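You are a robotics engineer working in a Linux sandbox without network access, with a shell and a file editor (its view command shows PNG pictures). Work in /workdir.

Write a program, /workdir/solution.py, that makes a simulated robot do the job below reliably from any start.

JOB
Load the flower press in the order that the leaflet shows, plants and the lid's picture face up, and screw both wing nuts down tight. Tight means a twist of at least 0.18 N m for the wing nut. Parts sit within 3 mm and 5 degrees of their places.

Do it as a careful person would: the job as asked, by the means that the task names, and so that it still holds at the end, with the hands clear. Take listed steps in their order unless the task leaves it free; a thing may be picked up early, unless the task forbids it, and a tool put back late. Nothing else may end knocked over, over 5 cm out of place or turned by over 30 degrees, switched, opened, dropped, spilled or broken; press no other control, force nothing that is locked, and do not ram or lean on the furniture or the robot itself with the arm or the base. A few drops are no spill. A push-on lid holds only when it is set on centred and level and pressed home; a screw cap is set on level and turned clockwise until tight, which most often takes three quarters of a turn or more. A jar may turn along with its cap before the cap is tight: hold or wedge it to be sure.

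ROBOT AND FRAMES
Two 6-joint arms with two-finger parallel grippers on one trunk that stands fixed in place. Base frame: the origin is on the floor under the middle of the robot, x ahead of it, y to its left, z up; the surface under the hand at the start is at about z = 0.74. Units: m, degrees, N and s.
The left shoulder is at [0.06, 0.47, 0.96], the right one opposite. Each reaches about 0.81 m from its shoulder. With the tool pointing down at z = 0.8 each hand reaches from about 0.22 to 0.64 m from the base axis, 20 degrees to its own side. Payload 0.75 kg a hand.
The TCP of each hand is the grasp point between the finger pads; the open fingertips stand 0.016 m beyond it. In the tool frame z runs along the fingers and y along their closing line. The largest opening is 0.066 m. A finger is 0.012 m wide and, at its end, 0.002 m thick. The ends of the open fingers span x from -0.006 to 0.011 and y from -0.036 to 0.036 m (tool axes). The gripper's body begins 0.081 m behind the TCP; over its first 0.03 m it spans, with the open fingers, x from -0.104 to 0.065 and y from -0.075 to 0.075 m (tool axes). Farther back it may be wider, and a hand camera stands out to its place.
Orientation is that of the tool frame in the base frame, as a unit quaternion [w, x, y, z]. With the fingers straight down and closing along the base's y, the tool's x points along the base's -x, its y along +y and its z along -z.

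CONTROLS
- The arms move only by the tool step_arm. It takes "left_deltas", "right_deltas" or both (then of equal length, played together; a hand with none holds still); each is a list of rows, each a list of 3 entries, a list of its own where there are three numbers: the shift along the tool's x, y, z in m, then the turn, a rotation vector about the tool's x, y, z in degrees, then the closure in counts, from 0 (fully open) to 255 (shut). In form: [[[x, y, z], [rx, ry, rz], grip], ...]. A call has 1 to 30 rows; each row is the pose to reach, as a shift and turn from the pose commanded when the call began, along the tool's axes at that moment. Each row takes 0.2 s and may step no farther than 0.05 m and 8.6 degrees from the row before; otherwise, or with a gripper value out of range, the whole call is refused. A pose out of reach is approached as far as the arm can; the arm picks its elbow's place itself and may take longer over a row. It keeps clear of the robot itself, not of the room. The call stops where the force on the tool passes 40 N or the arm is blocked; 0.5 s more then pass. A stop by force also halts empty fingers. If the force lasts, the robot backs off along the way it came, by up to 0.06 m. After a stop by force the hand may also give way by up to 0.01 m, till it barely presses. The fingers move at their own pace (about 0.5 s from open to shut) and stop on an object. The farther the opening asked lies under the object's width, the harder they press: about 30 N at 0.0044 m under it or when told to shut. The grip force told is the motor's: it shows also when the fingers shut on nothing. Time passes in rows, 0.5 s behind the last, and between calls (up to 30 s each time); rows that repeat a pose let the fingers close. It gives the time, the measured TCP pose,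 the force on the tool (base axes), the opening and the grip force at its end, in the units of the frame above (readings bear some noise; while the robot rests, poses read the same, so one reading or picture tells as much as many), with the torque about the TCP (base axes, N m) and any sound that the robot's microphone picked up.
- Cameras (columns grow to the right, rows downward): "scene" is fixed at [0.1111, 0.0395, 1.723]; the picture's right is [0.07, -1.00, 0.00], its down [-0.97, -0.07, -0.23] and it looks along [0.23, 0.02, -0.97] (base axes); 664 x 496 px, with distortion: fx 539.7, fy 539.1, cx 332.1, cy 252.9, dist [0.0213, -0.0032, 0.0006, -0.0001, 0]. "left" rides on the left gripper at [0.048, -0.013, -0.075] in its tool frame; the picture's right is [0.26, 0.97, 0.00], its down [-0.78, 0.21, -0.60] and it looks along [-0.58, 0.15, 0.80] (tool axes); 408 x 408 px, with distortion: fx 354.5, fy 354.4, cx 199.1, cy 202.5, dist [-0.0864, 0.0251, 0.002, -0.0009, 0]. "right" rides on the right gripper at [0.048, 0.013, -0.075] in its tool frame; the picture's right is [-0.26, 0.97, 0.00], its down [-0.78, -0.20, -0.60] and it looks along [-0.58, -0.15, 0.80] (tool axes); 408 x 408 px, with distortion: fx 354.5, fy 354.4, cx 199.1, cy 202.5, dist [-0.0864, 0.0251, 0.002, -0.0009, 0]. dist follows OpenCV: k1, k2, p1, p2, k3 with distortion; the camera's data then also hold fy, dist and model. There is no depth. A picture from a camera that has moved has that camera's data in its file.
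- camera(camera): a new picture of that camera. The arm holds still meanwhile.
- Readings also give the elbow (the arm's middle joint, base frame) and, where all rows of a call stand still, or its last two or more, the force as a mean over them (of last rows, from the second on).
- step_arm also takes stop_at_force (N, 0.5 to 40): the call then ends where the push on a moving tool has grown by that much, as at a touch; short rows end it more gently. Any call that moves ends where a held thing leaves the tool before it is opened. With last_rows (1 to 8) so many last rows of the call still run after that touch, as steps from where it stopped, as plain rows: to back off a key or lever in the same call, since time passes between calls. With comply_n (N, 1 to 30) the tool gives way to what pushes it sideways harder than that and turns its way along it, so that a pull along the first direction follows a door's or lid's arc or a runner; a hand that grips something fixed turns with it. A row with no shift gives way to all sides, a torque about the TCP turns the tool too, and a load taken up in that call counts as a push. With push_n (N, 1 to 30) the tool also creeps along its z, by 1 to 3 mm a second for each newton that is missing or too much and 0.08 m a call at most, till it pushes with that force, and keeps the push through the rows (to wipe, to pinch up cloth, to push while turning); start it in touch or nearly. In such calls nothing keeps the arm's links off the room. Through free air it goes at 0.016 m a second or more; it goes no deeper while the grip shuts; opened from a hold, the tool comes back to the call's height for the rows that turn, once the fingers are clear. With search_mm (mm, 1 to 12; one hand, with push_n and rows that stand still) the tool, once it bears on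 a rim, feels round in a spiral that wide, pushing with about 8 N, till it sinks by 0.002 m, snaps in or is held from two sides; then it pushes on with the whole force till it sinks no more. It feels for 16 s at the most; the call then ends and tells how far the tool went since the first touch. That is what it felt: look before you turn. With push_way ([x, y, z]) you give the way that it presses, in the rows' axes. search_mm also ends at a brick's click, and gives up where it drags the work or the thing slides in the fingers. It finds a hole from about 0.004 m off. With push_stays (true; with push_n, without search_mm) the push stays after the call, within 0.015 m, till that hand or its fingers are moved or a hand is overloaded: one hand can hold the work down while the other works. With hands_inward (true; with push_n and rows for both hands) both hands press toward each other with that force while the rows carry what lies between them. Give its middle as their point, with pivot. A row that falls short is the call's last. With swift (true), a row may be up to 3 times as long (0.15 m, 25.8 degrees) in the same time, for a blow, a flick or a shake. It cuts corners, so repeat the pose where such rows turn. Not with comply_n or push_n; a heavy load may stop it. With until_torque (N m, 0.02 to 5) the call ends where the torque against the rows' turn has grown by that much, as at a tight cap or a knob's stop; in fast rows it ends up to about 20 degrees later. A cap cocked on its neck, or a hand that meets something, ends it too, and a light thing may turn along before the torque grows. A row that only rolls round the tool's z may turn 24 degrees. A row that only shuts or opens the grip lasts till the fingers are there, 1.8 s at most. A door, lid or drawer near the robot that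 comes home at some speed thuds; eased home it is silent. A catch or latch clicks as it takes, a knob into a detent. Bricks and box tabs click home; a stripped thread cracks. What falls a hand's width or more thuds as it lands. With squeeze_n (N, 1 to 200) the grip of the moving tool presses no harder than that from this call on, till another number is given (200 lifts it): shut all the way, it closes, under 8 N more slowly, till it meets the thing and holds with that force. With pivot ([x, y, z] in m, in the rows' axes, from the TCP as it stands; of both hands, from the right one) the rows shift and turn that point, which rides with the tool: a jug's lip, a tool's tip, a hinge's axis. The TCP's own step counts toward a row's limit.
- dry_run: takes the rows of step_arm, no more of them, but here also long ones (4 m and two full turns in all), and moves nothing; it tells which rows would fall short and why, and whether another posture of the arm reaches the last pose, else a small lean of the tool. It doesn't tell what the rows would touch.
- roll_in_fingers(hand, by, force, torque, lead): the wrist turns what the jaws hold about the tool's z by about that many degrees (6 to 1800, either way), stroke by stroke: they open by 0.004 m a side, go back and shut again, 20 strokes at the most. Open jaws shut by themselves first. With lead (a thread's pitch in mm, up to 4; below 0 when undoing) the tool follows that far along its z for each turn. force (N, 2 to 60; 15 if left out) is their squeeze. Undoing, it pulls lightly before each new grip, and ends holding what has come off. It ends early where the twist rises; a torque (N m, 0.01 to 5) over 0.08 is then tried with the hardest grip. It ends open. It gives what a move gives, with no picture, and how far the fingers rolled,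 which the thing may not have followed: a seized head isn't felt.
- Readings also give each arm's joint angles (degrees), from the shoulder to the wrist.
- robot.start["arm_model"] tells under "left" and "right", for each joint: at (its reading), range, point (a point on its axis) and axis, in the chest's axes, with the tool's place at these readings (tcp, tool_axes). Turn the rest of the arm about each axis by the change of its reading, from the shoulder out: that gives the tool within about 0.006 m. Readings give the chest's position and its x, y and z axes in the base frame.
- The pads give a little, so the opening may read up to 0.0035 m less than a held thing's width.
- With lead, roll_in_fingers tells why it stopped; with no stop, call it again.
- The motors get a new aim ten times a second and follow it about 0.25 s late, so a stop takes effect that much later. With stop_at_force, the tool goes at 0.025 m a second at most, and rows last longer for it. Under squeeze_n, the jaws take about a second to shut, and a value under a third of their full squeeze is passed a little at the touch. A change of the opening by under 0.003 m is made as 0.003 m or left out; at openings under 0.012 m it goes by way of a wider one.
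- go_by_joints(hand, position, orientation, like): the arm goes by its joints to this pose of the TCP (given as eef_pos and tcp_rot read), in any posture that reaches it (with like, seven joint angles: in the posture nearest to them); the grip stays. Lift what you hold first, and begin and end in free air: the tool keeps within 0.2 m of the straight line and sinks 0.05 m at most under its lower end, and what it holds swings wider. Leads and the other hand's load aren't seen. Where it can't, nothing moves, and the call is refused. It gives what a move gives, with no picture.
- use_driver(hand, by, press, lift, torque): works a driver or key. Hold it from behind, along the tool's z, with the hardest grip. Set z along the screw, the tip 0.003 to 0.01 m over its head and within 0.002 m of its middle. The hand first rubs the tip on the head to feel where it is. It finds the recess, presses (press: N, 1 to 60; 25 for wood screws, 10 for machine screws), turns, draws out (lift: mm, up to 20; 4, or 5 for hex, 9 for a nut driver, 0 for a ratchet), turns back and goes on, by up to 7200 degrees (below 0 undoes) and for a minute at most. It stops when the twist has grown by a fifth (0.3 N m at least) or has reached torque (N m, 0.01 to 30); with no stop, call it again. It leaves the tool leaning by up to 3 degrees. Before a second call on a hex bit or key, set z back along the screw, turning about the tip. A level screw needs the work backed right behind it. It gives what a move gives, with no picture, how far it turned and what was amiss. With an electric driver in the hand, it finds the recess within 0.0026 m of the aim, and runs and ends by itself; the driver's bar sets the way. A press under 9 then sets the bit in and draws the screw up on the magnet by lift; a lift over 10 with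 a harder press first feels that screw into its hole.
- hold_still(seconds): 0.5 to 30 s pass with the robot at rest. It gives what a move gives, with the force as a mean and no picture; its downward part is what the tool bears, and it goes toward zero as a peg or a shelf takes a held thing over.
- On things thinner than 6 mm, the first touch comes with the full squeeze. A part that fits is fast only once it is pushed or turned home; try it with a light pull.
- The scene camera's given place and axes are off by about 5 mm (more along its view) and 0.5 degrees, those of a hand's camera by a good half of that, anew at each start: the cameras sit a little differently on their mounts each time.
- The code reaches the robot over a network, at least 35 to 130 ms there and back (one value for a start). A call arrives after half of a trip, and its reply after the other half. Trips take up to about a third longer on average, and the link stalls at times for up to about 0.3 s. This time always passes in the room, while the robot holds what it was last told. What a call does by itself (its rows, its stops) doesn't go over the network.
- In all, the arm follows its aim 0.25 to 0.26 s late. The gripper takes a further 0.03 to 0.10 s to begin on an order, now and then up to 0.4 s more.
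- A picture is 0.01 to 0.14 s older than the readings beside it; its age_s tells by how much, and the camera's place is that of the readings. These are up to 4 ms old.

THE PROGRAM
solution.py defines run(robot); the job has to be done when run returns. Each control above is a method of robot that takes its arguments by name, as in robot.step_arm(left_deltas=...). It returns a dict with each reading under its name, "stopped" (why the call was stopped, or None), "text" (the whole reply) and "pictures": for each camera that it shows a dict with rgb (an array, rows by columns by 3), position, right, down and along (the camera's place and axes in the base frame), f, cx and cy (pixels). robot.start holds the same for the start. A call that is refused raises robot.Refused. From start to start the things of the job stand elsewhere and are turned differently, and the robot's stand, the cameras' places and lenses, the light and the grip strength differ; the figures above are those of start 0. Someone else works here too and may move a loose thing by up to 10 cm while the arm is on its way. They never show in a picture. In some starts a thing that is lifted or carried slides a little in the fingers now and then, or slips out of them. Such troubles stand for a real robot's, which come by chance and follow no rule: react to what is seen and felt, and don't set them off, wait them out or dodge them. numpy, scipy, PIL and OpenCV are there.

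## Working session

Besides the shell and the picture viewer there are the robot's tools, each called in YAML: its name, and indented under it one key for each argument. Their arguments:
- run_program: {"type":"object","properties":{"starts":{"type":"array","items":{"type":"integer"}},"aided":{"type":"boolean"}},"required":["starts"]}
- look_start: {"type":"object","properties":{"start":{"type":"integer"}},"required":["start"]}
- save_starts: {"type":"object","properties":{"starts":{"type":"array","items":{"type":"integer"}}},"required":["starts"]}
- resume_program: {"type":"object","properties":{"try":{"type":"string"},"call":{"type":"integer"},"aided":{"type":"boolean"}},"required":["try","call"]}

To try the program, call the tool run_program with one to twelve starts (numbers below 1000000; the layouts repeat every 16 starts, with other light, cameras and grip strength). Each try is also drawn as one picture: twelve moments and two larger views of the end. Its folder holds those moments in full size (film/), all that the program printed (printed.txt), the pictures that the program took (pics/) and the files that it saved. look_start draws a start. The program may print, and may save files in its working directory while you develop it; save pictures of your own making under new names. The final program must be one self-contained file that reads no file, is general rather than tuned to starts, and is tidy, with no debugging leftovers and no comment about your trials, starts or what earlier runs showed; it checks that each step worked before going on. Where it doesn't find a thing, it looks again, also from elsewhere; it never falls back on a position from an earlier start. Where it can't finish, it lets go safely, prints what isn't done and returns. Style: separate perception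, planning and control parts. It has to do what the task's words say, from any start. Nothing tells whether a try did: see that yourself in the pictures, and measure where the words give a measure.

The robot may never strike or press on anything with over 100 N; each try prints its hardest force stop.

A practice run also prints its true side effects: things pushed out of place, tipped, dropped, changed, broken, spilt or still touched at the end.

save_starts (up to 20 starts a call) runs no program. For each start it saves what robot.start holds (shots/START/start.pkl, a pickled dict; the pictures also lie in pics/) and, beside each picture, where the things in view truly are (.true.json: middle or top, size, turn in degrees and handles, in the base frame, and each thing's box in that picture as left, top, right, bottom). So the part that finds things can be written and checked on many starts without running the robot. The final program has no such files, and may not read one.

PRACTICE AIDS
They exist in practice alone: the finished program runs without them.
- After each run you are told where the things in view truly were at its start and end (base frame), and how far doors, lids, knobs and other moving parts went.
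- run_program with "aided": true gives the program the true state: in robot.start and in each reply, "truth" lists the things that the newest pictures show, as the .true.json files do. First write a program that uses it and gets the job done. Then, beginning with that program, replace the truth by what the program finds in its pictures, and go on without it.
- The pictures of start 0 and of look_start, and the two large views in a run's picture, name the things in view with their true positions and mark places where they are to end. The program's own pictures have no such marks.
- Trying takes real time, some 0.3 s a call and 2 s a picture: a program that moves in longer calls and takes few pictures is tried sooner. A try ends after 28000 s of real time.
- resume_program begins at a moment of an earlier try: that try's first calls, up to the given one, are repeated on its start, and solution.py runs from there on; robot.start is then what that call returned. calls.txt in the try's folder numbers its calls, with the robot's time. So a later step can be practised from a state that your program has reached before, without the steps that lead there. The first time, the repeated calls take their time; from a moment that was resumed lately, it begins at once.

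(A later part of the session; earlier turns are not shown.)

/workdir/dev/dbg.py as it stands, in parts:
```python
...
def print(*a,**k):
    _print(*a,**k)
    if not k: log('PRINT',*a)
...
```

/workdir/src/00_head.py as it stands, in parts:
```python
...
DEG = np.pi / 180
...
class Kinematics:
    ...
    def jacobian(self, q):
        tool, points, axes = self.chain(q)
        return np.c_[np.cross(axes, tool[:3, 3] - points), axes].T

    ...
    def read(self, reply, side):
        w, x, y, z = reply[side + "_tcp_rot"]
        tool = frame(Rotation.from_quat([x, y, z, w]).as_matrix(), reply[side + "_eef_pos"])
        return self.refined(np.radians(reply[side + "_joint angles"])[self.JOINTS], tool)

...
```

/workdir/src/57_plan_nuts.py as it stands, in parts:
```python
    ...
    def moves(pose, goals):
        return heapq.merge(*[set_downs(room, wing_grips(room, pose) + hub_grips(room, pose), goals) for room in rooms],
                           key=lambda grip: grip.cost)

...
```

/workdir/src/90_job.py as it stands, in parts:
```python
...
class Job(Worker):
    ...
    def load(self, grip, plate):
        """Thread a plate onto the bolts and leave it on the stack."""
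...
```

```bash
cd /workdir; python3 - <<'E'
import pickle
R=pickle.load(open('runs/044_start24/survey0951_views.pkl','rb'))
for t in R[0]['truth']: print(t)
E
ls runs/044_start24/pics | tail -5; awk '$1>=1130 && $1<=1165' runs/044_start24/moves.txt | cut -c1-200
```

```text
{'name': 'flower press base', 'centre': [0.413, 0.192, 0.769], 'size': [0.2, 0.064, 0.046], 'yaw': -144.0, 'tilt': 0, 'foot_top_z': [0.746, 0.792]}
{'name': 'corrugated card', 'centre': [0.414, 0.191, 0.766], 'size': [0.18, 0.056, 0.004], 'yaw': -144.0, 'tilt': 0, 'foot_top_z': [0.764, 0.768]}
{'name': 'pansy blotter', 'centre': [0.413, 0.191, 0.763], 'size': [0.18, 0.056, 0.002], 'yaw': -144.0, 'tilt': 0, 'foot_top_z': [0.762, 0.764]}
{'name': 'corrugated card', 'centre': [0.413, 0.191, 0.76], 'size': [0.18, 0.056, 0.004], 'yaw': -144.0, 'tilt': 0, 'foot_top_z': [0.758, 0.762]}
{'name': 'fern blotter', 'centre': [0.414, 0.192, 0.769], 'size': [0.18, 0.056, 0.002], 'yaw': -144.0, 'tilt': 0, 'foot_top_z': [0.768, 0.77]}
{'name': 'corrugated card', 'centre': [0.414, 0.192, 0.772], 'size': [0.18, 0.056, 0.004], 'yaw': -144.0, 'tilt': 0, 'foot_top_z': [0.77, 0.774]}
{'name': 'flower press lid', 'centre': [0.414, 0.191, 0.78], 'size': [0.18, 0.056, 0.012], 'yaw': 36.0, 'tilt': 0, 'foot_top_z': [0.774, 0.786]}
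{'name': 'wing nut', 'centre': [0.475, 0.236, 0.796], 'size': [0.04, 0.016, 0.021], 'yaw': 87.0, 'tilt': 0, 'foot_top_z': [0.786, 0.807]}
{'name': 'wing nut', 'centre': [0.306, 0.161, 0.756], 'size': [0.04, 0.016, 0.021], 'yaw': 119.0, 'tilt': 0, 'foot_top_z': [0.746, 0.767]}
929_left.png
955_left.json
955_left.png
984_left.json
984_left.png
1130 l n3 q [42.1 51.4 55.6  3.1 70.1 91.1] cmd-q [-0.4 -0.6  0.1  0.4 -0.2 -0.7] F [-1.5, 1.2, 0.2] gap 12.8 
1131 l n24 q [42.5 52.5 53.4  3.2 71.4  7.9] cmd-q [ 0.3  0.1  0.3  0.3 -0.3 -1. ] F [-1.5, 1.5, 2.9] gap 12.8 
1132 l n24 q [ 43.1  51.   56.4   2.8  69.5 -75.1] cmd-q [ 0.3 -0.6  0.2  0.4  0.  -0.9] F [3.1, -1.8, 3.0] gap 12.8 
1133 l n6 q [ 43.1  50.7  57.    2.8  69.2 -89.2] cmd-q [ 0.3 -0.6  0.1  0.4  0.  -0.8] F [2.3, -2.4, 3.3] gap 12.8 
1134 l n3 q [ 43.2  50.6  57.4   2.6  69.  -89.2] cmd-q [ 0.3 -0.5 -0.2  0.7  0.1 -0.8] F [1.8, -1.1, -0.6] gap 56.0 
1135 l n24 q [42.1 51.8 55.9  3.3 69.8 75.4] cmd-q [-0.3 -1.4  0.5  0.4 -0.1  0.3] F [4.1, -2.8, -0.3] gap 56.0 
1136 l n4 q [42.1 51.3 56.7  3.  69.3 89.9] cmd-q [-0.2 -1.2  0.2  0.5  0.1 -0.4] F [2.8, -2.4, 0.0] gap 56.0 
1138 l n3 q [42.1 51.2 56.   3.1 70.3 95. ] cmd-q [ 0.2 -1.3  0.3  0.6 -0.6 -0.2] F [-0.1, 1.5, -0.3] gap 56.0 
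1139 l n2 q [42.1 51.3 56.9  3.1 68.9 95. ] cmd-q [ 0.2 -1.4  0.7  0.6 -0.2 -0.1] F [4.3, -3.8, -0.7] gap 56.0 
1140 l n3 q [42.1 51.2 56.5  3.1 70.  95.1] cmd-q [ 0.2 -1.3  0.1  0.6 -0.2 -0.2] F [1.1, -0.4, -0.9] gap 56.0 
1141 l n3 q [42.2 51.2 56.3  3.1 70.3 95.1] cmd-q [ 0.2 -1.3  0.2  0.7 -0.5 -0.1] F [-2.3, 2.1, 0.1] gap 13.2 
1142 l n24 q [42.2 51.4 56.   3.1 70.3 90.4] cmd-q [  0.7   0.7  -1.1   0.1  -0.5 -79.4] F [-0.6, 1.9, 0.0] gap 13.2 stopped in row 3 (left hand): the torque grew by the amount asked; the commanded po
1143 l n3 q [42.3 50.8 56.2  3.2 69.5 88.1] cmd-q [ 0.5 -1.4 -0.1 -0.2 -0.1 -0.9] F [3.4, -2.2, -3.8] gap 13.2 
1144 l n3 q [42.4 50.8 56.6  3.3 69.4 84.8] cmd-q [ 0.3  0.1 -0.5 -0.3  0.4 -0.7] F [-0.4, -0.2, -1.4] gap 13.2 
1145 l n3 q [42.5 50.7 56.   3.1 69.5 82.3] cmd-q [ 0.3  0.2 -1.  -0.1  0.3 -1.1] F [-2.9, 3.3, -2.2] gap 13.6 
1146 l n3 q [42.5 50.8 55.9  3.3 70.  79.3] cmd-q [ 0.3  0.2 -0.1 -0.  -0.1 -1.1] F [-0.5, -0.4, -0.5] gap 13.6 
1147 l n3 q [42.6 50.8 56.   3.  69.6 77.8] cmd-q [ 0.2  0.2 -0.2 -0.  -0.  -1.1] F [-0.3, 0.1, -1.1] gap 13.6 
1148 l n3 q [42.6 50.8 56.   3.2 69.9 76.5] cmd-q [-0.3  0.2 -0.3  0.1  0.  -1.4] F [-2.8, 1.8, -1.0] gap 13.6 
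1149 l n4 q [42.5 50.9 55.   3.2 69.7 73.4] cmd-q [-0.3  0.2 -0.3 -0.2 -0.1 -1.2] F [-2.1, 1.6, -0.6] gap 13.6 
1150 l n3 q [42.7 50.9 55.6  3.3 69.7 71.5] cmd-q [-0.3  0.2  0.  -0.3  0.3 -0.8] F [-0.4, 0.0, -1.2] gap 13.6 
1151 l n3 q [42.7 51.  55.6  3.4 70.1 68.9] cmd-q [-0.5  0.1 -0.  -0.4 -0.1 -1.2] F [-2.4, -0.9, -1.2] gap 13.6 
1152 l n3 q [42.7 51.  55.6  3.4 70.  67.7] cmd-q [-0.4  0.2 -0.1 -0.4 -0.3 -1.5] F [-3.6, 1.6, -1.3] gap 13.6 
1153 l n3 q [42.7 51.  55.6  3.3 69.9 66.4] cmd-q [-0.5  0.2 -0.1 -0.4 -0.2 -1.7] F [-2.3, -1.0, -1.5] gap 14.0 
1154 l n3 q [42.7 51.  55.5  3.1 69.8 65.3] cmd-q [-0.4  0.2 -0.1 -0.1 -0.1 -0.6] F [-1.2, -0.2, 0.4] gap 56.0 
1155 l n8 q [42.6 46.8 51.5  3.  76.7 65.6] cmd-q [-0.2 -1.  -0.8 -0.1  0.2 -0. ] F [-0.8, 0.5, -2.0] gap 56.0 
1156 l n3 q [42.5 46.7 51.4  3.  76.3 65.6] cmd-q [-0.2 -0.9 -0.7 -0.1  0.6 -0. ] F [1.8, -1.9, -1.5] gap 66.0 
1157 l n17 q [10.5 56.6 47.1 63.  89.6 81.4] cmd-q [-0.2  1.  -1.5 -0.3  0.6  0.6] F [-1.7, 0.3, 1.1] gap 66.0 
1160 l n24 q [ 28.2  42.9  68.6  23.4  67.1 -31.9] cmd-q [ 0.4 -1.2  0.5 -0.6 -0.  -0.6] F [4.0, -2.1, -2.2] gap 66.0 
1161 l n12 q [ 33.6  38.2  75.9  11.2  60.1 -66.7] cmd-q [ 0.4 -0.9  0.2 -0.5  0.  -0.6] F [2.9, -2.3, -0.7] gap 66.0 
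1162 l n3 q [ 33.6  38.2  75.9  11.2  60.1 -66.7] cmd-q [ 0.4 -0.8  0.1 -0.5  0.  -0.6] F [3.9, -1.1, -0.3] gap 66.0 
1165 l n5 q [ 34.1  40.3  77.   11.4  56.6 -67.3] cmd-q [ 0.3  0.8 -0.  -0.1  0.3 -0.4] F [0.0, 0.5, 0.8] gap 66.0 
```

```bash
cd /workdir; grep -v "pic \|aim\|miss\|vs " runs/040_start24/log.txt | cut -c1-160 | awk '$1>=972' | head -50; ls runs/040_start24/*.pkl | tail -8; ls runs/040_start24/film; cat dev/sv.py | head -30; grep "vs " runs/040_start24/log.txt | awk '$1>=840' | cut -c1-150 | head -60
```

```text
 972 2285    STROKE left
 974 2295      twist 0.07 roll -90 gap 38.8 [1.5, -1.1, -2.8]
 974 2295    -> False
 983 2310    STROKE left
 984 2313      TEXT stopped in row 7 (left hand): the torque grew by the amount asked; the commanded pose is now the measured one
 984 2313    -> True
 984 2313    TIGHTEN grip(left w40 lean0 x0 c0.0)
 986 2315      twist 0.12 roll 62 gap 38.4 [0.1, 0.6, -0.6]
 987 2317      twist 0.08 roll 58 gap 38.4 [-2.4, 1.3, 0.2]
 988 2318      twist 0.05 roll 54 gap 38.4 [-3.1, 2.3, 0.6]
 989 2319      twist 0.11 roll 50 gap 38.4 [-3.0, 3.2, 0.1]
 990 2320      twist 0.14 roll 46 gap 38.4 [-1.7, 2.2, 0.1]
 991 2321      twist 0.10 roll 42 gap 38.4 [-2.9, 2.0, 0.3]
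 992 2323      twist 0.08 roll 38 gap 38.4 [-3.4, 2.2, -0.6]
 993 2324      twist 0.13 roll 34 gap 38.4 [-3.3, 3.4, 0.0]
 994 2325      twist 0.22 roll 30 gap 38.4 [-4.3, 2.3, 0.6]
 995 2326      twist 0.24 roll 26 gap 38.4 [-2.9, 1.0, 0.4]
 996 2327      twist 0.22 roll 22 gap 38.4 [-3.2, 2.6, -0.1]
 997 2329      twist 0.36 roll 19 gap 38.4 [-3.1, 1.8, -0.5]
 998 2330      twist 0.51 roll 15 gap 38.4 [-3.8, 2.4, 0.9]
 998 2330    -> True
1004 2339    FIND_PRESS 
1004 2339    -> True
1005 2339    _SEARCH nut@[408 124 786] t0 [408.  123.9 786. ] 
1005 2339    -> True
1005 2339  SLIDE_PRESS [0. 0. 0.]
1010 2356    _SEARCH base@[468 171 758] t0 [467.5 171.2 758. ] 
1010 2356      FIND_PRESS 
1010 2356      -> True
1010 2356    -> True
1012 2364    _SEARCH base@[469 172 758] t0 [469.2 171.9 758. ] 
1012 2364      FIND_PRESS 
1012 2364      -> True
1012 2364    -> True
1027 2393    FIND_PRESS 
1027 2393    -> True
1029 2405  PRINT The press is loaded and both wing nuts are tight.
1029 2405  PRINT calls 1029 robot s 2405 real s 3864 cpu 381
runs/040_start24/survey0119.pkl
runs/040_start24/survey0119_views.pkl
runs/040_start24/survey0328.pkl
runs/040_start24/survey0328_views.pkl
runs/040_start24/survey0681.pkl
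runs/040_start24/survey0681_views.pkl
runs/040_start24/survey0774.pkl
runs/040_start24/survey0774_views.pkl
00_0s.png
01_72s.png
02_202s.png
03_423s.png
04_727s.png
05_941s.png
06_1168s.png
07_1521s.png
08_1915s.png
09_2081s.png
10_2339s.png
11_2405s.png
exec(open('/workdir/dev/env.py').read())
KIND.update({'wing nut':'nut','flower press base':'base'})
def replay(path):
    sc,*_=load(path);V=pickle.load(open(path.replace('.pkl','_views.pkl'),'rb'));sights=[];T={}
    for v in V:
        for s,h in sc.hands.items(): h.moved_to(v['q'][s],v['gap'][s])
        view=View(v['pic'],sc.cameras[v['cam']])
        for t in v['truth'] or []: T[(t['name'],tuple(np.round(t['centre'],2)))]=t
        if not sc.board:
            if sc.find_kit(view): sc.find_resting_plates(sc.sight(view))
            continue
        if sc.register(view) or not sc.vague(view.camera): sights.append(sc.sight(view))
    return sc,sights,list(T.values())
def report(sc,T):
    b=[t for t in T if t['name']=='flower press board'];off=np.r_[np.array(b[0]['centre'][:2])-sc.board.pose()[:2,3],0] if b else 0;out=[];used=[]
    for p in [sc.base]+[p for p in sc.pieces if p not in sc.stack]:
        c=apply(p.pose(),NUT.middle if p.kind=='nut' else (0,0,.011) if p.kind=='base' else (0,0,-p.shape.thickness/2))+off
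        C=[t for t in T if KIND.get(t['name'])==p.kind]
        if not C: out.append(p.kind+'?');continue
        t=min(C,key=lambda t:np.linalg.norm(t['centre']-c));e=(c-t['centre'])/MM;y=wrapped(heading(p.pose())-t['yaw']*DEG,np.pi)/DEG
        bad=np.abs(e).max()>(5 if p.kind=='nut' else 2.6) or (p.kind!='nut' and (abs(y)>2 or abs(slant(p.pose())/DEG-t['tilt'])>2.5))
        out.append(('**%s%s y%.0f t%.0f/%d**'%(p.kind,e.round().astype(int),y,slant(p.pose())/DEG,t['tilt'])) if bad else p.kind)
    want=list(LEAFLET_ORDER[len(sc.stack):])
    for p in sc.loose(*PLATES): want.remove(p.kind)
    return 'stack %d '%len(sc.stack)+' '.join(out)+(' MISSING %s'%want if want else '')
_f=Scene._fit_to
def _ft(self,sights,things):
    r=_f(self,sights,things)
    if os.environ.get("V"): print("   ",[t.kind for t in things],(things[0].pose()[:3,3]*1000).round() if things else "","%.2f"%r)
    return r
 849 1960      vs nut[-7  6  1] y0 t3/0
 854 1976        vs nut[-6  6  0] y1 t2/0
 856 1983        vs nut[-7  6  0] y1 t2/0
 866 1997        vs nut[-7  7  0] y3 t4/2
 871 2014        vs base[-6 10  0] y1 t0/0 nut[-6  7  1] y2 t1/2
 876 2027        vs nut[-6  7  1] y1 t1/2
 882 2039        vs nut[-6  7  0] y1 t2/2
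 885 2042      vs nut[-6  8  0] y1 t1/1 base[-7  8  0] y0 t0/1
 892 2073      vs base[-9  9  0] y3 t0/0 nut[-6  7 -1] y1 t0/0
 895 2080      vs base[-7  7  0] y1 t0/0 nut[-7  7 -1] y1 t0/0
 902 2098      vs base[-6  6  0] y1 t0/0 nut[-6  5 -1] y1 t1/0
 905 2106      vs base[-6  7  0] y1 t0/0 nut[-6  7  0] y1 t0/0
 912 2123      vs base[-8  7  0] y2 t0/0 nut[-6  6 -1] y1 t1/0
 915 2130      vs base[-7  7  0] y0 t0/0 nut[-7  7 -1] y1 t0/0
 923 2148      vs base[-7  7  0] y1 t0/0 nut[-6  6 -1] y1 t0/0
 926 2155      vs base[-7  7  0] y1 t0/0 nut[-6  7  0] y0 t0/0
 933 2174      vs base[-8  7  0] y1 t0/0 nut[-7  6 -1] y1 t1/0
 936 2181      vs base[-7  7  0] y0 t0/0 nut[-6  7 -1] y1 t0/0
 942 2200      vs base[-7  7  0] y2 t0/0 nut[-6  6 -1] y1 t1/0
 945 2207      vs base[-7  7  0] y1 t0/0 nut[-6  6  0] y1 t0/0
 950 2224      vs base[-6  7  0] y1 t0/0 nut[-6  6 -1] y1 t1/0
 953 2231      vs base[-7  7  0] y1 t0/0 nut[-6  7 -1] y1 t0/0
 958 2248      vs base[-7  6  0] y0 t0/0 nut[-6  6  0] y1 t1/0
 961 2256      vs base[-7  6  0] y0 t0/0 nut[-6  6  0] y1 t0/0
 966 2273      vs base[-7  7  0] y0 t0/0 nut[-6  6 -1] y1 t1/0
 969 2280      vs base[-7  7  0] y0 t0/0 nut[-6  7 -1] y1 t0/0
 976 2297      vs base[-6  6  0] y0 t0/0 nut[-6  6 -1] y1 t1/0
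 979 2304      vs base[-7  7  0] y0 t0/0 nut[-6  7  0] y1 t1/0
1005 2339      vs nut[-8  4  0] y1 t2/0
1010 2356      vs base[-5  8  0] y0 t0/0
1012 2364      vs base[-5  8  0] y0 t0/0
```

```bash
cd /workdir; diff /tmp/src_before_hub/90_job.py src/90_job.py; diff /tmp/src_before_hub/70_control.py src/70_control.py; diff /tmp/src_before_hub/57_plan_nuts.py src/57_plan_nuts.py; diff /tmp/src_before_hub/40_scene.py src/40_scene.py;  diff /tmp/src_before_hub/80_skills.py src/80_skills.py
```

```text
8,10c8,10
< SNUG = 0.1  # the growth of the twist, in N m, at which a nut has come down
< TIGHT = 0.29  # the twist beyond that of free running to which a nut is tightened; the job asks for 0.18
< LAST_ROLL = -90 * DEG  # the wrist's roll at the end of a stroke
---
> SNUG = 0.12  # the twist beyond that of free running, in N m, at which a nut has come down
> TIGHT = 0.27  # and that to which it is tightened; the job asks for 0.18
> LAST_WIND = -90 * DEG  # where a stroke ends
20c20
<         self.turning, self.examined = None, set()
---
>         self.turning, self.examined, self.checked = None, set(), False
28c28,29
<         return steps + ["put the press back in its place"] * bool(scene.board and not self.press_at(np.eye(4)))
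---
>         steps += ["put the press back in its place"] * bool(scene.board and not self.press_at(np.eye(4)))
>         return steps + ["check that the wing nuts hold"] * (not self.checked)
59c60
<         else:
---
>         elif not self.press_at(np.eye(4)):
60a62,63
>         else:
>             self.check_nuts()
135c138
<         if bolt_reach(scene, bolt, side, scene.base.pose()) > TURNING_REACH + 0.005:
---
>         if self.strayed(bolt):
140a144,151
>     def strayed(self, bolt):
>         """Whether the press stands too far from the hand that turns a bolt's nut, askew, or where no rest wedges it."""
>         scene, (side, place) = self.scene, self.turning[bolt]
>         now, planned = scene.base.pose(), scene.kit() @ place
>         return (bolt_reach(scene, bolt, side, now) > max(TURNING_REACH, bolt_reach(scene, bolt, side, planned)) + 0.008
>                 or free_turn(scene, bolt, now, 0.007) > max(26 * DEG, free_turn(scene, bolt, planned, 0.012)) + 4 * DEG
>                 or abs(wrapped(heading(now) - heading(planned))) > 7 * DEG)
> 
147a159
>             goals = [(cost + fall / MM, raised(goal, fall)) for cost, goal in goals for fall in (0, 1.5 * MM, 4 * MM)]
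160c172
<                     lambda at: np.linalg.norm(at[0, :2]) < 1.3 * MM)
---
>                     lambda at: np.linalg.norm(at[0, :2]) < 2 * MM)
162c174
<         arm.swing(arm.hand.q[5] - LAST_ROLL, apply(arm.hand.pose(), FINGERTIP) - PITCH / 2 * UP, 4 * DEG, push=0.004)
---
>         arm.swing(raised(turned(arm.hand.pose(), arm.wind() - LAST_WIND), -PITCH / 2), 4 * DEG, sink=0.004)
166c178
<         scene.mount(nut, bolt, pose)
---
>         scene.drag_press(nut, bolt, pose)
168,171c180,182
<     def grip_wings(self, nut, side):
<         """Bring the open fingers around the wings of a nut on its bolt, with the wrist wound back."""
<         arm = self.arms[side]
<         grip = plan_wound_grip(self.scene, nut, side)
---
>     def grip_hub(self, nut, bolt, side):
>         """Shut the fingers on the hub of a nut on its bolt, with the wrist wound back."""
>         arm, grip = self.arms[side], plan_wound_grip(self.scene, nut, side)
175,181c186,191
<             self.watch([side], {self.scene.base: 1.5 * NUDGE, nut: STILL})
<             goal = nut.pose() @ grip.tool
<             arm.swing(arm.hand.q[5] - arm.postures([goal])[0][5], apply(goal, FINGERTIP), 7 * DEG)
<         self.watch([side], {self.scene.base: 0.3 * NUDGE, nut: STILL})
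<         error = twist_to(nut.pose() @ grip.tool, arm.hand.pose())
<         if np.linalg.norm(error[:3]) > 1.5 * MM or abs(error[5]) > 3 * DEG:
<             arm.settle(nut.pose() @ grip.tool)
---
>             arm.swing(nut.pose() @ grip.tool, 7 * DEG)
>             self.scene.follow_nut(nut, bolt, self.rig.view(side))
>             error = twist_to(nut.pose() @ grip.tool, arm.hand.pose())
>             if np.linalg.norm(error[:3]) > 1.5 * MM or abs(error[5]) > 6 * DEG:
>                 arm.settle(nut.pose() @ grip.tool, 1.5 * MM)
>         self.clasp(grip, SQUEEZE["hardest"])
185c195
<         """Turn a nut down stroke by stroke until it is tight."""
---
>         """Turn a nut down stroke by stroke until it is tight, each stroke bringing the bolt back to where it stood."""
187,191c197,201
<         for _ in range(24):
<             grip = self.grip_wings(nut, side)
<             self.clasp(grip, SQUEEZE["nut"])
<             in_hand = inverse(arm.hand.pose()) @ nut.pose()
<             tight = self.stroke(side) and self.tighten(grip)
---
>         home, tight = nut.pose()[:2, 3], False
>         for _ in range(18):
>             grip = self.grip_hub(nut, bolt, side)
>             height = max(nut.pose()[2, 3] - PITCH / 2, scene.top().pose()[2, 3])
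>             tight = self.stroke(side, shift(*home, height) @ turn(z=heading(nut.pose())) @ grip.tool)
193,196c203,206
<             pose = arm.hand.pose() @ in_hand
<             self.let_go(grip)
<             pose[2, 3] = nut.pose()[2, 3] - PITCH / 2
<             scene.mount(nut, bolt, pose)
---
>             pose = arm.hand.pose() @ inverse(grip.tool)
>             pose[2, 3] = height
>             self.let_go(grip, WINGS_WIDTH)
>             scene.drag_press(nut, bolt, pose)
198,210c208,227
<                 arm.rise()
<                 arm.set_gap(OPEN_GAP)
<                 self.review_press(side)
<                 scene.mount(nut, bolt, pose)
<                 self.watch([side], {nut: spread((0, 0, 1), (0, 0, 3))})
<                 if nut.local()[2, 3] > scene.stack_height() + 2 * MM:
<                     raise Trouble("the nut binds before it is down")
<                 return scene.tight.append(nut)
<         raise Trouble("the nut does not get tight")
< 
<     def stroke(self, side):
<         """Turn the held nut as far as the wrist goes. Tells whether it has begun to resist."""
<         arm = self.arms[side]
---
>                 break
>         arm.rise()
>         arm.set_gap(OPEN_GAP)
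>         scene.move_press(swung(scene.base.pose(), bolt, free_turn(scene, bolt, scene.base.pose())), 3)
>         self.review_press(side)
>         scene.mount(nut, bolt, pose)
>         if not tight:
>             raise Trouble("the nut does not get tight")
>         scene.tight.append(nut)
> 
>     def stroke(self, side, tool):
>         """Turn the held nut as far as the wrist goes, about the upright of a tool pose. Tells whether it is tight.
> 
>         Once the nut resists, the turn goes on by small steps: first the press turns along, then a rest stops it.
>         """
>         arm, running = self.arms[side], self.running_twist[side]
> 
>         def wound(wind):
>             return turned(tool, wind_at(arm.hand, tool) - wind)
> 
212,213c229,232
<             arm.swing(arm.hand.q[5] - LAST_ROLL, apply(arm.hand.pose(), FINGERTIP) - PITCH / 2 * UP, 4 * DEG,
<                       until_torque=SNUG)
---
>             arm.swing(wound(LAST_WIND), 3.5 * DEG, sink=MM, until_torque=SNUG)
>             if arm.twist() < np.median(running) + SNUG:
>                 running.append(arm.twist())
>                 return False
215,227c234,240
<             return True
<         self.running_twist[side].append(arm.twist())
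<         return arm.twist() > np.median(self.running_twist[side]) + SNUG
< 
<     def tighten(self, grip):
<         """Turn the held nut on in small steps, with the hardest grip. Tells whether the twist was reached."""
<         arm = self.arms[grip.side]
<         arm.set_gap(0, SQUEEZE["hardest"])
<         free, gap, twists = np.median(self.running_twist[grip.side]), arm.hand.gap, [0.0]
<         while arm.hand.q[5] > -160 * DEG and arm.hand.gap > gap - 0.5 * MM and len(twists) < 40:
<             arm.roll(4 * DEG)
<             twists.append(arm.twist() - free)
<             if np.mean(twists[-2:]) > TIGHT:
---
>             pass
>         wind, twists = arm.wind(), [0.0]
>         while len(twists) < 20 and wind > -150 * DEG:
>             wind -= 1.5 * DEG if twists[-1] > SNUG else 3 * DEG
>             arm.swing(wound(wind), 4 * DEG, sink=MM)
>             twists.append(arm.twist() - np.median(running))
>             if min(twists[-2:]) > 0.8 * TIGHT and np.mean(twists[-2:]) > TIGHT:
229a243,255
> 
>     def check_nuts(self):
>         """Look whether both nuts are down on the lid, and still stand as they were tightened."""
>         scene = self.scene
>         for nut in list(scene.tight):
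>             was = heading(nut.local())
>             scene.tight.remove(nut)
>             self.examine(nut)
>             if nut.holder is not scene.base or scene.play_under(nut) > 3 * MM:
>                 raise Trouble("a wing nut binds before it is down")
>             if abs(wrapped(heading(nut.local()) - was, np.pi)) < 18 * DEG:
>                 scene.tight.append(nut)
>         self.checked = len(scene.tight) == 2
109,110c109,110
<     def swing(self, angle, end, rate, push=0.0, **options):
<         """Turn the tool clockwise about the upright through the fingertips, while they go to an end point.
---
>     def wind(self):
>         return self.kinematics.wind(self.hand.q)
112,124c112,119
<         With a push, the tool is told to stand that much lower than it can.
<         """
<         start, end = raised(self.hand.pose(), -push), end - push * UP
<         pivot, count = apply(start, FINGERTIP), int(abs(angle) / rate) + 1
<         self.follow(self.postures([frame(origin=pivot + (end - pivot) * share) @ turn(z=-angle * share)
<                                    @ frame(origin=-pivot) @ start for share in np.arange(1, count + 1) / count]),
<                     learn=False, **options)
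< 
<     def roll(self, angle):
<         """Turn the command clockwise about the upright through the fingertips, and come to rest."""
<         pivot = apply(self.command, FINGERTIP)
<         axis = self.as_commanded(np.r_[0, 0, 0, -UP])[3:]
<         self.send([frame(origin=pivot) @ turn(*axis * angle) @ frame(origin=-pivot) @ self.command] * 3)
---
>     def swing(self, end, rate, sink=0.0, **options):
>         """Roll the tool about the upright through the fingertips to a true pose, told to stand lower by sink."""
>         start = self.hand.pose()
>         angle = self.wind() - self.kinematics.wind(self.postures([end])[0])
>         step, count = twist_to(turned(end, -angle), start), int(abs(angle) / rate) + 1
>         shares = np.r_[np.arange(1, count + 1) / count, 1]
>         self.follow(self.postures([raised(turned(nudged(start, step * share), angle * share), -sink)
>                                    for share in shares]), learn=False, **options)
166,169c166,169
< def turning_grips(side):
<     """The two grips from straight above on the wing tips of an upright nut."""
<     return [Grip(side, shift(z=0.005) @ turn(z=yaw) @ DOWN @ frame(origin=-FINGERTIP), width=WINGS_WIDTH)
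<             for yaw in (np.pi / 2, -np.pi / 2)]
---
> def upright_grips(side, yaw, width):
>     """The two grips from straight above on an upright nut, with the fingertips well clear of what it stands on."""
>     return [Grip(side, shift(z=0.0055) @ turn(z=yaw + half_turn) @ DOWN @ frame(origin=-FINGERTIP), width=width)
>             for half_turn in (0, np.pi)]
177c177
<     costs = [(workable(room, pose @ grip.tool, grip.width), grip) for grip in turning_grips(side)]
---
>     costs = [(workable(room, pose @ grip.tool, grip.width), grip) for grip in upright_grips(side, 90 * DEG, WINGS_WIDTH)]
189a190,194
> def wind_at(hand, tool):
>     q = hand.posture(tool)
>     return -np.inf if q is None else hand.kinematics.wind(q)
> 
> 
193,194c198
<         q = scene.hands[side].posture(scene.base.pose() @ place @ inverse(nut.local()))
<         return np.inf if q is None else abs(q[5] - 135 * DEG)
---
>         return abs(wind_at(scene.hands[side], scene.base.pose() @ place @ inverse(nut.local())) - 135 * DEG)
200,203c204
<     """The grip on a nut that leaves the wrist the longer stroke."""
<     def roll(grip):
<         q = scene.hands[side].posture(nut.pose() @ grip.tool)
<         return -np.inf if q is None else q[5]
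---
>     """The grip on the hub of a nut on its bolt that leaves the wrist the longer stroke.
205c206,209
<     return max(turning_grips(side), key=roll)
---
>     The fingers stand ahead of the wings and close to them, so that they cannot slip round.
>     """
>     grips = upright_grips(side, -22 * DEG, HUB_WIDTH + 0.004)
>     return max(grips, key=lambda grip: wind_at(scene.hands[side], nut.pose() @ grip.tool))
211a216,231
> def swung(base, bolt, angle):
>     """A pose of the press, turned clockwise about a bolt."""
>     return base @ frame(origin=HOLES[bolt]) @ turn(z=-angle) @ frame(origin=-HOLES[bolt])
> 
> 
> def free_turn(scene, bolt, base, slack=0.0):
>     """How far the press turns along with a nut before a rest stops it, if it may stand off along the lane by a slack."""
>     rests = [(REST, scene.kit() @ place) for place in REST_PLACES]
>     lever = BASE.points[np.linalg.norm(BASE.points - HOLES[bolt], axis=1) > 0.07]
>     angles = np.arange(0, 60, 2) * DEG
>     points = np.vstack([apply(swung(base, bolt, angle), lever) for angle in angles])
>     stopped = [floor(rests, points + aside * scene.kit()[:3, 0]).reshape(len(angles), -1).max(1) > BOARD_Z
>                for aside in (-slack, 0, slack)]
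>     return max(angles[np.r_[stops[:-1], True]][0] for stops in stopped)
> 
> 
213,214c233,237
<     """For each bolt the hand that turns its nut, and the place in the kit's frame where the press stands meanwhile."""
<     places = sorted((shift(x, y) for x in np.arange(-13, 14) * 0.01 for y in (0, -LANE / 2, -LANE)),
---
>     """For each bolt the hand that turns its nut, and the place in the kit's frame where the press stands meanwhile.
> 
>     The press is too light to stay put under a tight nut, so it has to stand where a rest soon wedges it.
>     """
>     places = sorted((shift(x, y) for x in np.arange(-14, 15) * 0.01 for y in (0, -LANE / 2, -LANE)),
217,226c240,252
<     def excess(bolt, side, place):
<         slid = place is not places[0]
<         return max(bolt_reach(scene, bolt, side, scene.kit() @ place) - TURNING_REACH + 0.015 * slid, 0)
< 
<     def cost(bolts, side, place):
<         return np.linalg.norm(place[:3, 3]) + 20 * sum(excess(bolt, side, place) for bolt in bolts)
< 
<     options = list(itertools.product(SIDES, places))
<     apart = [min(options, key=lambda option: cost([bolt], *option)) for bolt in (0, 1)]
<     return [min(options, key=lambda option: cost([0, 1], *option))] * 2 if apart[0][0] == apart[1][0] else apart
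---
>     @functools.lru_cache(None)
>     def flaw(bolt, side, number):
>         base = scene.kit() @ places[number]
>         excess = max(bolt_reach(scene, bolt, side, base) - TURNING_REACH + 0.015 * bool(number), 0)
>         return 20 * excess + max(free_turn(scene, bolt, base, 0.012) - 26 * DEG, 0) / 2
> 
>     def best(bolts):
>         side, number = min(itertools.product(SIDES, range(len(places))), key=lambda option: (
>             np.linalg.norm(places[option[1]][:3, 3]) + sum(flaw(bolt, *option) for bolt in bolts)))
>         return side, places[number]
> 
>     apart = [best([0]), best([1])]
>     return [best([0, 1])] * 2 if apart[0][0] == apart[1][0] else apart
62a63,66
>     def play_under(self, nut):
>         """How high over the stack a nut stands on its bolt."""
>         return nut.local()[2, 3] - self.stack_height()
> 
268a273,285
> 
>     def drag_press(self, nut, bolt, pose):
>         """Take a nut as standing on a bolt at a pose, and the press as having gone there with it."""
>         self.move_press(shift(*(pose[:3, 3] - apply(self.base.pose(), HOLES[bolt]))[:2]) @ self.base.pose(), 1)
>         self.mount(nut, bolt, pose)
> 
>     def follow_nut(self, nut, bolt, view):
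>         """Find a nut that is being screwed down. How far the press has turned under it is left open."""
>         height = nut.pose()[2, 3]
>         if not self._search(nut, nut.pose(), [self.sight(view)]):
>             raise Trouble("the nut is not where it was")
>         self.register(view, without=[thing for thing in self.press() if thing is not nut])
>         self.drag_press(nut, bolt, raised(nut.pose(), height - nut.pose()[2, 3]))
128,129c128,129
<     def let_go(self, grip):
<         self.arms[grip.side].set_gap(min(grip.width + 0.016, OPEN_GAP))
---
>     def let_go(self, grip, width=None):
>         self.arms[grip.side].set_gap(min((width or grip.width) + 0.016, OPEN_GAP))
193a194
>             origin = self.origins.pop(grip.side)  # what may be on the bolts is let go there after a mishap
198a200
>             self.origins[grip.side] = origin
```

```bash
cd /workdir; sed -n 95,214p src/00_head.py; cat dev/env.py; cat dev/ed.py
```

```text
def slant(pose):
    return np.arccos(np.clip(pose[2, 2], -1, 1))


def wrapped(angle, period=2 * np.pi):
    return (angle + period / 2) % period - period / 2


def angle_about(axis, start, end):
    """The turn about a unit axis that brings one direction nearest to another."""
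    return np.arctan2(axis @ np.cross(start, end), start @ end - (axis @ start) * (axis @ end))


def squared_up(matrix):
    u, _, vt = np.linalg.svd(matrix)
    return u @ vt


def spread(lengths, angles):
    """Standard deviations of a twist, from millimetres and degrees."""
    return np.r_[np.broadcast_to(lengths, 3) * MM, np.broadcast_to(angles, 3) * DEG]


DOWN = turn(y=np.pi)


class Kinematics:
    """One arm as its motors read it: waist, shoulder, elbow, forearm roll, wrist pitch, wrist roll."""

    JOINTS = [0, 1, 3, 4, 5, 6]

    def __init__(self, model, chest):
        self.zero = np.radians(model["at"])[self.JOINTS]
        self.limits = np.radians(model["range"])[self.JOINTS].T + np.outer([1, -1], [3, 1, 3, 3, 3, 3]) * DEG
        self.axes = unit(np.array(model["axis"])[self.JOINTS])
        self.points = np.array(model["point"])[self.JOINTS] + chest
        self.tool = frame(squared_up(np.transpose(model["tool_axes"])), np.add(model["tcp"], chest))
        self.shoulder, elbow, wrist = self.points[[1, 2, 4]]
        self.upper, self.fore = np.linalg.norm(elbow - self.shoulder), np.linalg.norm(wrist - elbow)
        self.wrist_in_tool = apply(inverse(self.tool), wrist)
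        self.big_zero = self.zero[:3] - self._big_joints(wrist)

    def chain(self, q):
        """The tool's pose, and a point on each joint's axis with that axis."""
        axes, origin = np.eye(3), np.zeros(3)
        points, directions = [], []
        for axis, point, angle in zip(self.axes, self.points, q - self.zero):
            points.append(axes @ point + origin)
            directions.append(axes @ axis)
            axes = axes @ rotation(axis * angle)
            origin = points[-1] - axes @ point
        return frame(axes, origin) @ self.tool, np.array(points), np.array(directions)

    def forward(self, q):
        return self.chain(q)[0]

    def jacobian(self, q):
        tool, points, axes = self.chain(q)
        return np.c_[np.cross(axes, tool[:3, 3] - points), axes].T

    def refined(self, q, tool):
        """Joint angles that agree both with rounded angles and with a rounded tool pose."""
        weight = 1 / spread(0.05, 0.05)
        jacobian = self.jacobian(q) * weight[:, None]
        miss = twist_to(tool, self.forward(q)) * weight
        return q + np.linalg.solve(jacobian.T @ jacobian + np.eye(6) / (0.05 * DEG) ** 2, jacobian.T @ miss)

    def read(self, reply, side):
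        w, x, y, z = reply[side + "_tcp_rot"]
        tool = frame(Rotation.from_quat([x, y, z, w]).as_matrix(), reply[side + "_eef_pos"])
        return self.refined(np.radians(reply[side + "_joint angles"])[self.JOINTS], tool)

    def load(self, q):
        """Rough torque of the arm's own weight on each joint, in N m."""
        tool, points, axes = self.chain(q)
        centres = np.array([(points[1] + points[2]) / 2, points[3], apply(tool, (-0.01, 0, -0.11))])
        weights = np.array([[0, 0, 0], [8, 7, 8], [0, 7, 8], [0, 0, 8], [0, 0, 8], [0, 0, 8]])
        levers = weights @ centres - weights.sum(1)[:, None] * points
        return axes[:, 1] * levers[:, 0] - axes[:, 0] * levers[:, 1]

    def stretch(self, tool):
        return np.linalg.norm(apply(tool, self.wrist_in_tool) - self.shoulder) / (self.upper + self.fore)

    def _big_joints(self, wrist):
        x, y, z = wrist - self.shoulder
        cosine = (x * x + y * y + z * z - self.upper ** 2 - self.fore ** 2) / (2 * self.upper * self.fore)
        bend = np.arccos(np.clip(cosine, -1, 1))
        lean = np.arctan2(np.hypot(x, y), z) - np.arctan2(self.fore * np.sin(bend),
                                                          self.upper + self.fore * np.cos(bend))
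        return np.array([self.axes[0, 2] * np.arctan2(y, x), lean, bend])

    def posture(self, tool):
        """Joint angles for a tool pose, elbow up and wrist bent down; limits are not looked at."""
        q = self.zero.copy()
        q[:3] = self.big_zero + self._big_joints(apply(tool, self.wrist_in_tool))
        rest = tool[:3, :3] @ self.tool[:3, :3].T
        for axis, angle in zip(self.axes[:3], q - self.zero):
            rest = rotation(-axis * angle) @ rest
        roll, pitch, spin = self.axes[3:]
        bend = angle_about(pitch, roll, spin)
        by_pitch = np.sign(bend) * np.arccos(np.clip(roll @ rest @ spin, -1, 1)) - bend
        by_roll = angle_about(roll, rotation(pitch * by_pitch) @ spin, rest @ spin)
        rest = rotation(-pitch * by_pitch) @ rotation(-roll * by_roll) @ rest
        q[3:] = wrapped(q[3:] + [by_roll, by_pitch, angle_about(spin, pitch, rest @ pitch)])
        return q

    def wind(self, q):
        """How far the wrist is wound back for a clockwise turn of a tool that points down."""
        return -np.sign(self.axes[5] @ self.tool[:3, 2]) * q[5]

    def strain(self, q):
        """How awkward a posture is: a nearly straight arm is unsteady, and a wrist near its limits is short of room."""
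        return (35 * DEG / (q[2] - self.big_zero[2])) ** 2 + (20 * DEG / q[4]) ** 2 + (q[5] / (150 * DEG)) ** 4

    def comfortable(self, q, margin=0.0):
        """Whether a posture keeps clear of the joints' limits, of full stretch and of a straight wrist."""
        room = margin * DEG * np.array([2, 1, 5, 5, 5, 8])
        inside = np.all(q > self.limits[0] + room) and np.all(q < self.limits[1] - room)
        bent = q[2] - self.big_zero[2] > 16 * DEG + room[2] and q[4] > 12 * DEG + room[4]
        return bool(inside and bent and abs(q[3]) < 125 * DEG - room[3])
import glob,pickle,sys,time,os
import numpy as np
for f in sorted(glob.glob('/workdir/src/*.py')): exec(compile(open(f).read(),f,'exec'))
np.set_printoptions(precision=2,suppress=True,linewidth=220)
KIND={'corrugated card':'card','pansy blotter':'pansy','fern blotter':'fern','flower press lid':'lid'}
def things_of(t): return t['things'] if isinstance(t,dict) else t
def data(s): return pickle.load(open(glob.glob(f'/workdir/runs/011_start{s}/data.pkl')[0],'rb'))
STARTS=[0,1,2,4,5,6,8,9,13,14,15,40]
def draw(view,fit=None,sc=2,box=None):
    im=cv2.resize((255*(view.image[:,:,::-1]/255)**.75).astype(np.uint8),None,fx=sc,fy=sc,interpolation=cv2.INTER_CUBIC)
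    for e in (fit.edges if fit else []):
        if not len(e.points): continue
        u=view.project(apply(e.thing.pose(),e.points));ok=e.found&(abs(e.misses(view.camera.pose(),e.thing.pose()))<1)
        for q,o in zip(u,ok): cv2.circle(im,tuple(np.round(((q+.5)*sc-.5)*16).astype(int)),14,(255,255,0) if o else (255,0,255),-1,cv2.LINE_AA,4)
    return im
def sheet(ims,cols,out='/workdir/view/m.png'):
    H=max(i.shape[0] for i in ims);W=max(i.shape[1] for i in ims);M=np.zeros(((len(ims)+cols-1)//cols*H,cols*W,3),np.uint8)
    for k,i in enumerate(ims): M[k//cols*H:k//cols*H+i.shape[0],k%cols*W:k%cols*W+i.shape[1]]=i
    cv2.imwrite(out,M)
def md(t): return t/spread(1,1)
class _U(pickle.Unpickler):
    def persistent_load(self,k): return eval(k,globals())
def load(p): return _U(open(p,'rb')).load()
def sub(path, old, new, count=1):
    s=open(path).read()
    assert s.count(old)>=1, (path, old[:60])
    assert count!=1 or s.count(old)==1, (path, old[:60], s.count(old))
    open(path,'w').write(s.replace(old,new))
def between(path, start, end, new):
    s=open(path).read();a=s.index(start);b=s.index(end,a) if end else len(s)
    open(path,'w').write(s[:a]+new+s[b:])
H,SH,B,F,S,P,PP,PN,C,K,J=['/workdir/src/'+n+'.py' for n in '00_head 10_shapes 20_belief 30_find 40_scene 50_plan 55_plan_plates 57_plan_nuts 70_control 80_skills 90_job'.split()]
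```

```bash
cd /workdir; export OMP_NUM_THREADS=1; cat > /tmp/st.py <<'E'
exec(open('/workdir/dev/env.py').read())
import re
sc,*_=load('runs/040_start24/s0717.pkl');k=sc.hands['left'].kinematics
rows=[]
for l in open('runs/040_start24/moves.txt'):
    m=re.match(r'(\d+) l n\d+ q \[(.*?)\] cmd-q \[(.*?)\] F \[(.*?)\]',l)
    if not m or int(m[1])>670: continue
    q=np.array(m[2].split(),float)*DEG;d=np.array(m[3].split(),float);F=np.array(m[4].split(','),float)
    if abs(d).max()>4: continue
    tau=k.jacobian(q)[:3].T@F
    rows.append((d,tau,k.load(q)))
D,T,L=map(np.array,zip(*rows));print(len(D))
for j in range(3):
    A=np.c_[D[:,j],L[:,j],np.ones(len(D))];c=np.linalg.lstsq(A,T[:,j],rcond=None)[0];print(j,c,(A@c-T[:,j]).std(),T[:,j].std(), 'deg per Nm',1/c[0])
q=np.array([42.1,51.4,55.6,3.1,70.1,91.1])*DEG;print(k.jacobian(q)[2],k.load(q))
E
python3 /tmp/st.py
```

```text
338
0 [-0.21  0.    0.03] 0.3189769200676165 0.3279912859666461 deg per Nm -4.8537644320098705
1 [-0.18  0.01 -0.1 ] 0.7429863036929442 0.7546401956323187 deg per Nm -5.591768440000605
2 [-0.8   0.28 -0.38] 0.7584408345438142 0.878353369270085 deg per Nm -1.2526916537454655
[-0.   -0.57 -0.3   0.01 -0.01 -0.  ] [0.   8.83 3.67 0.04 0.03 0.  ]
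```

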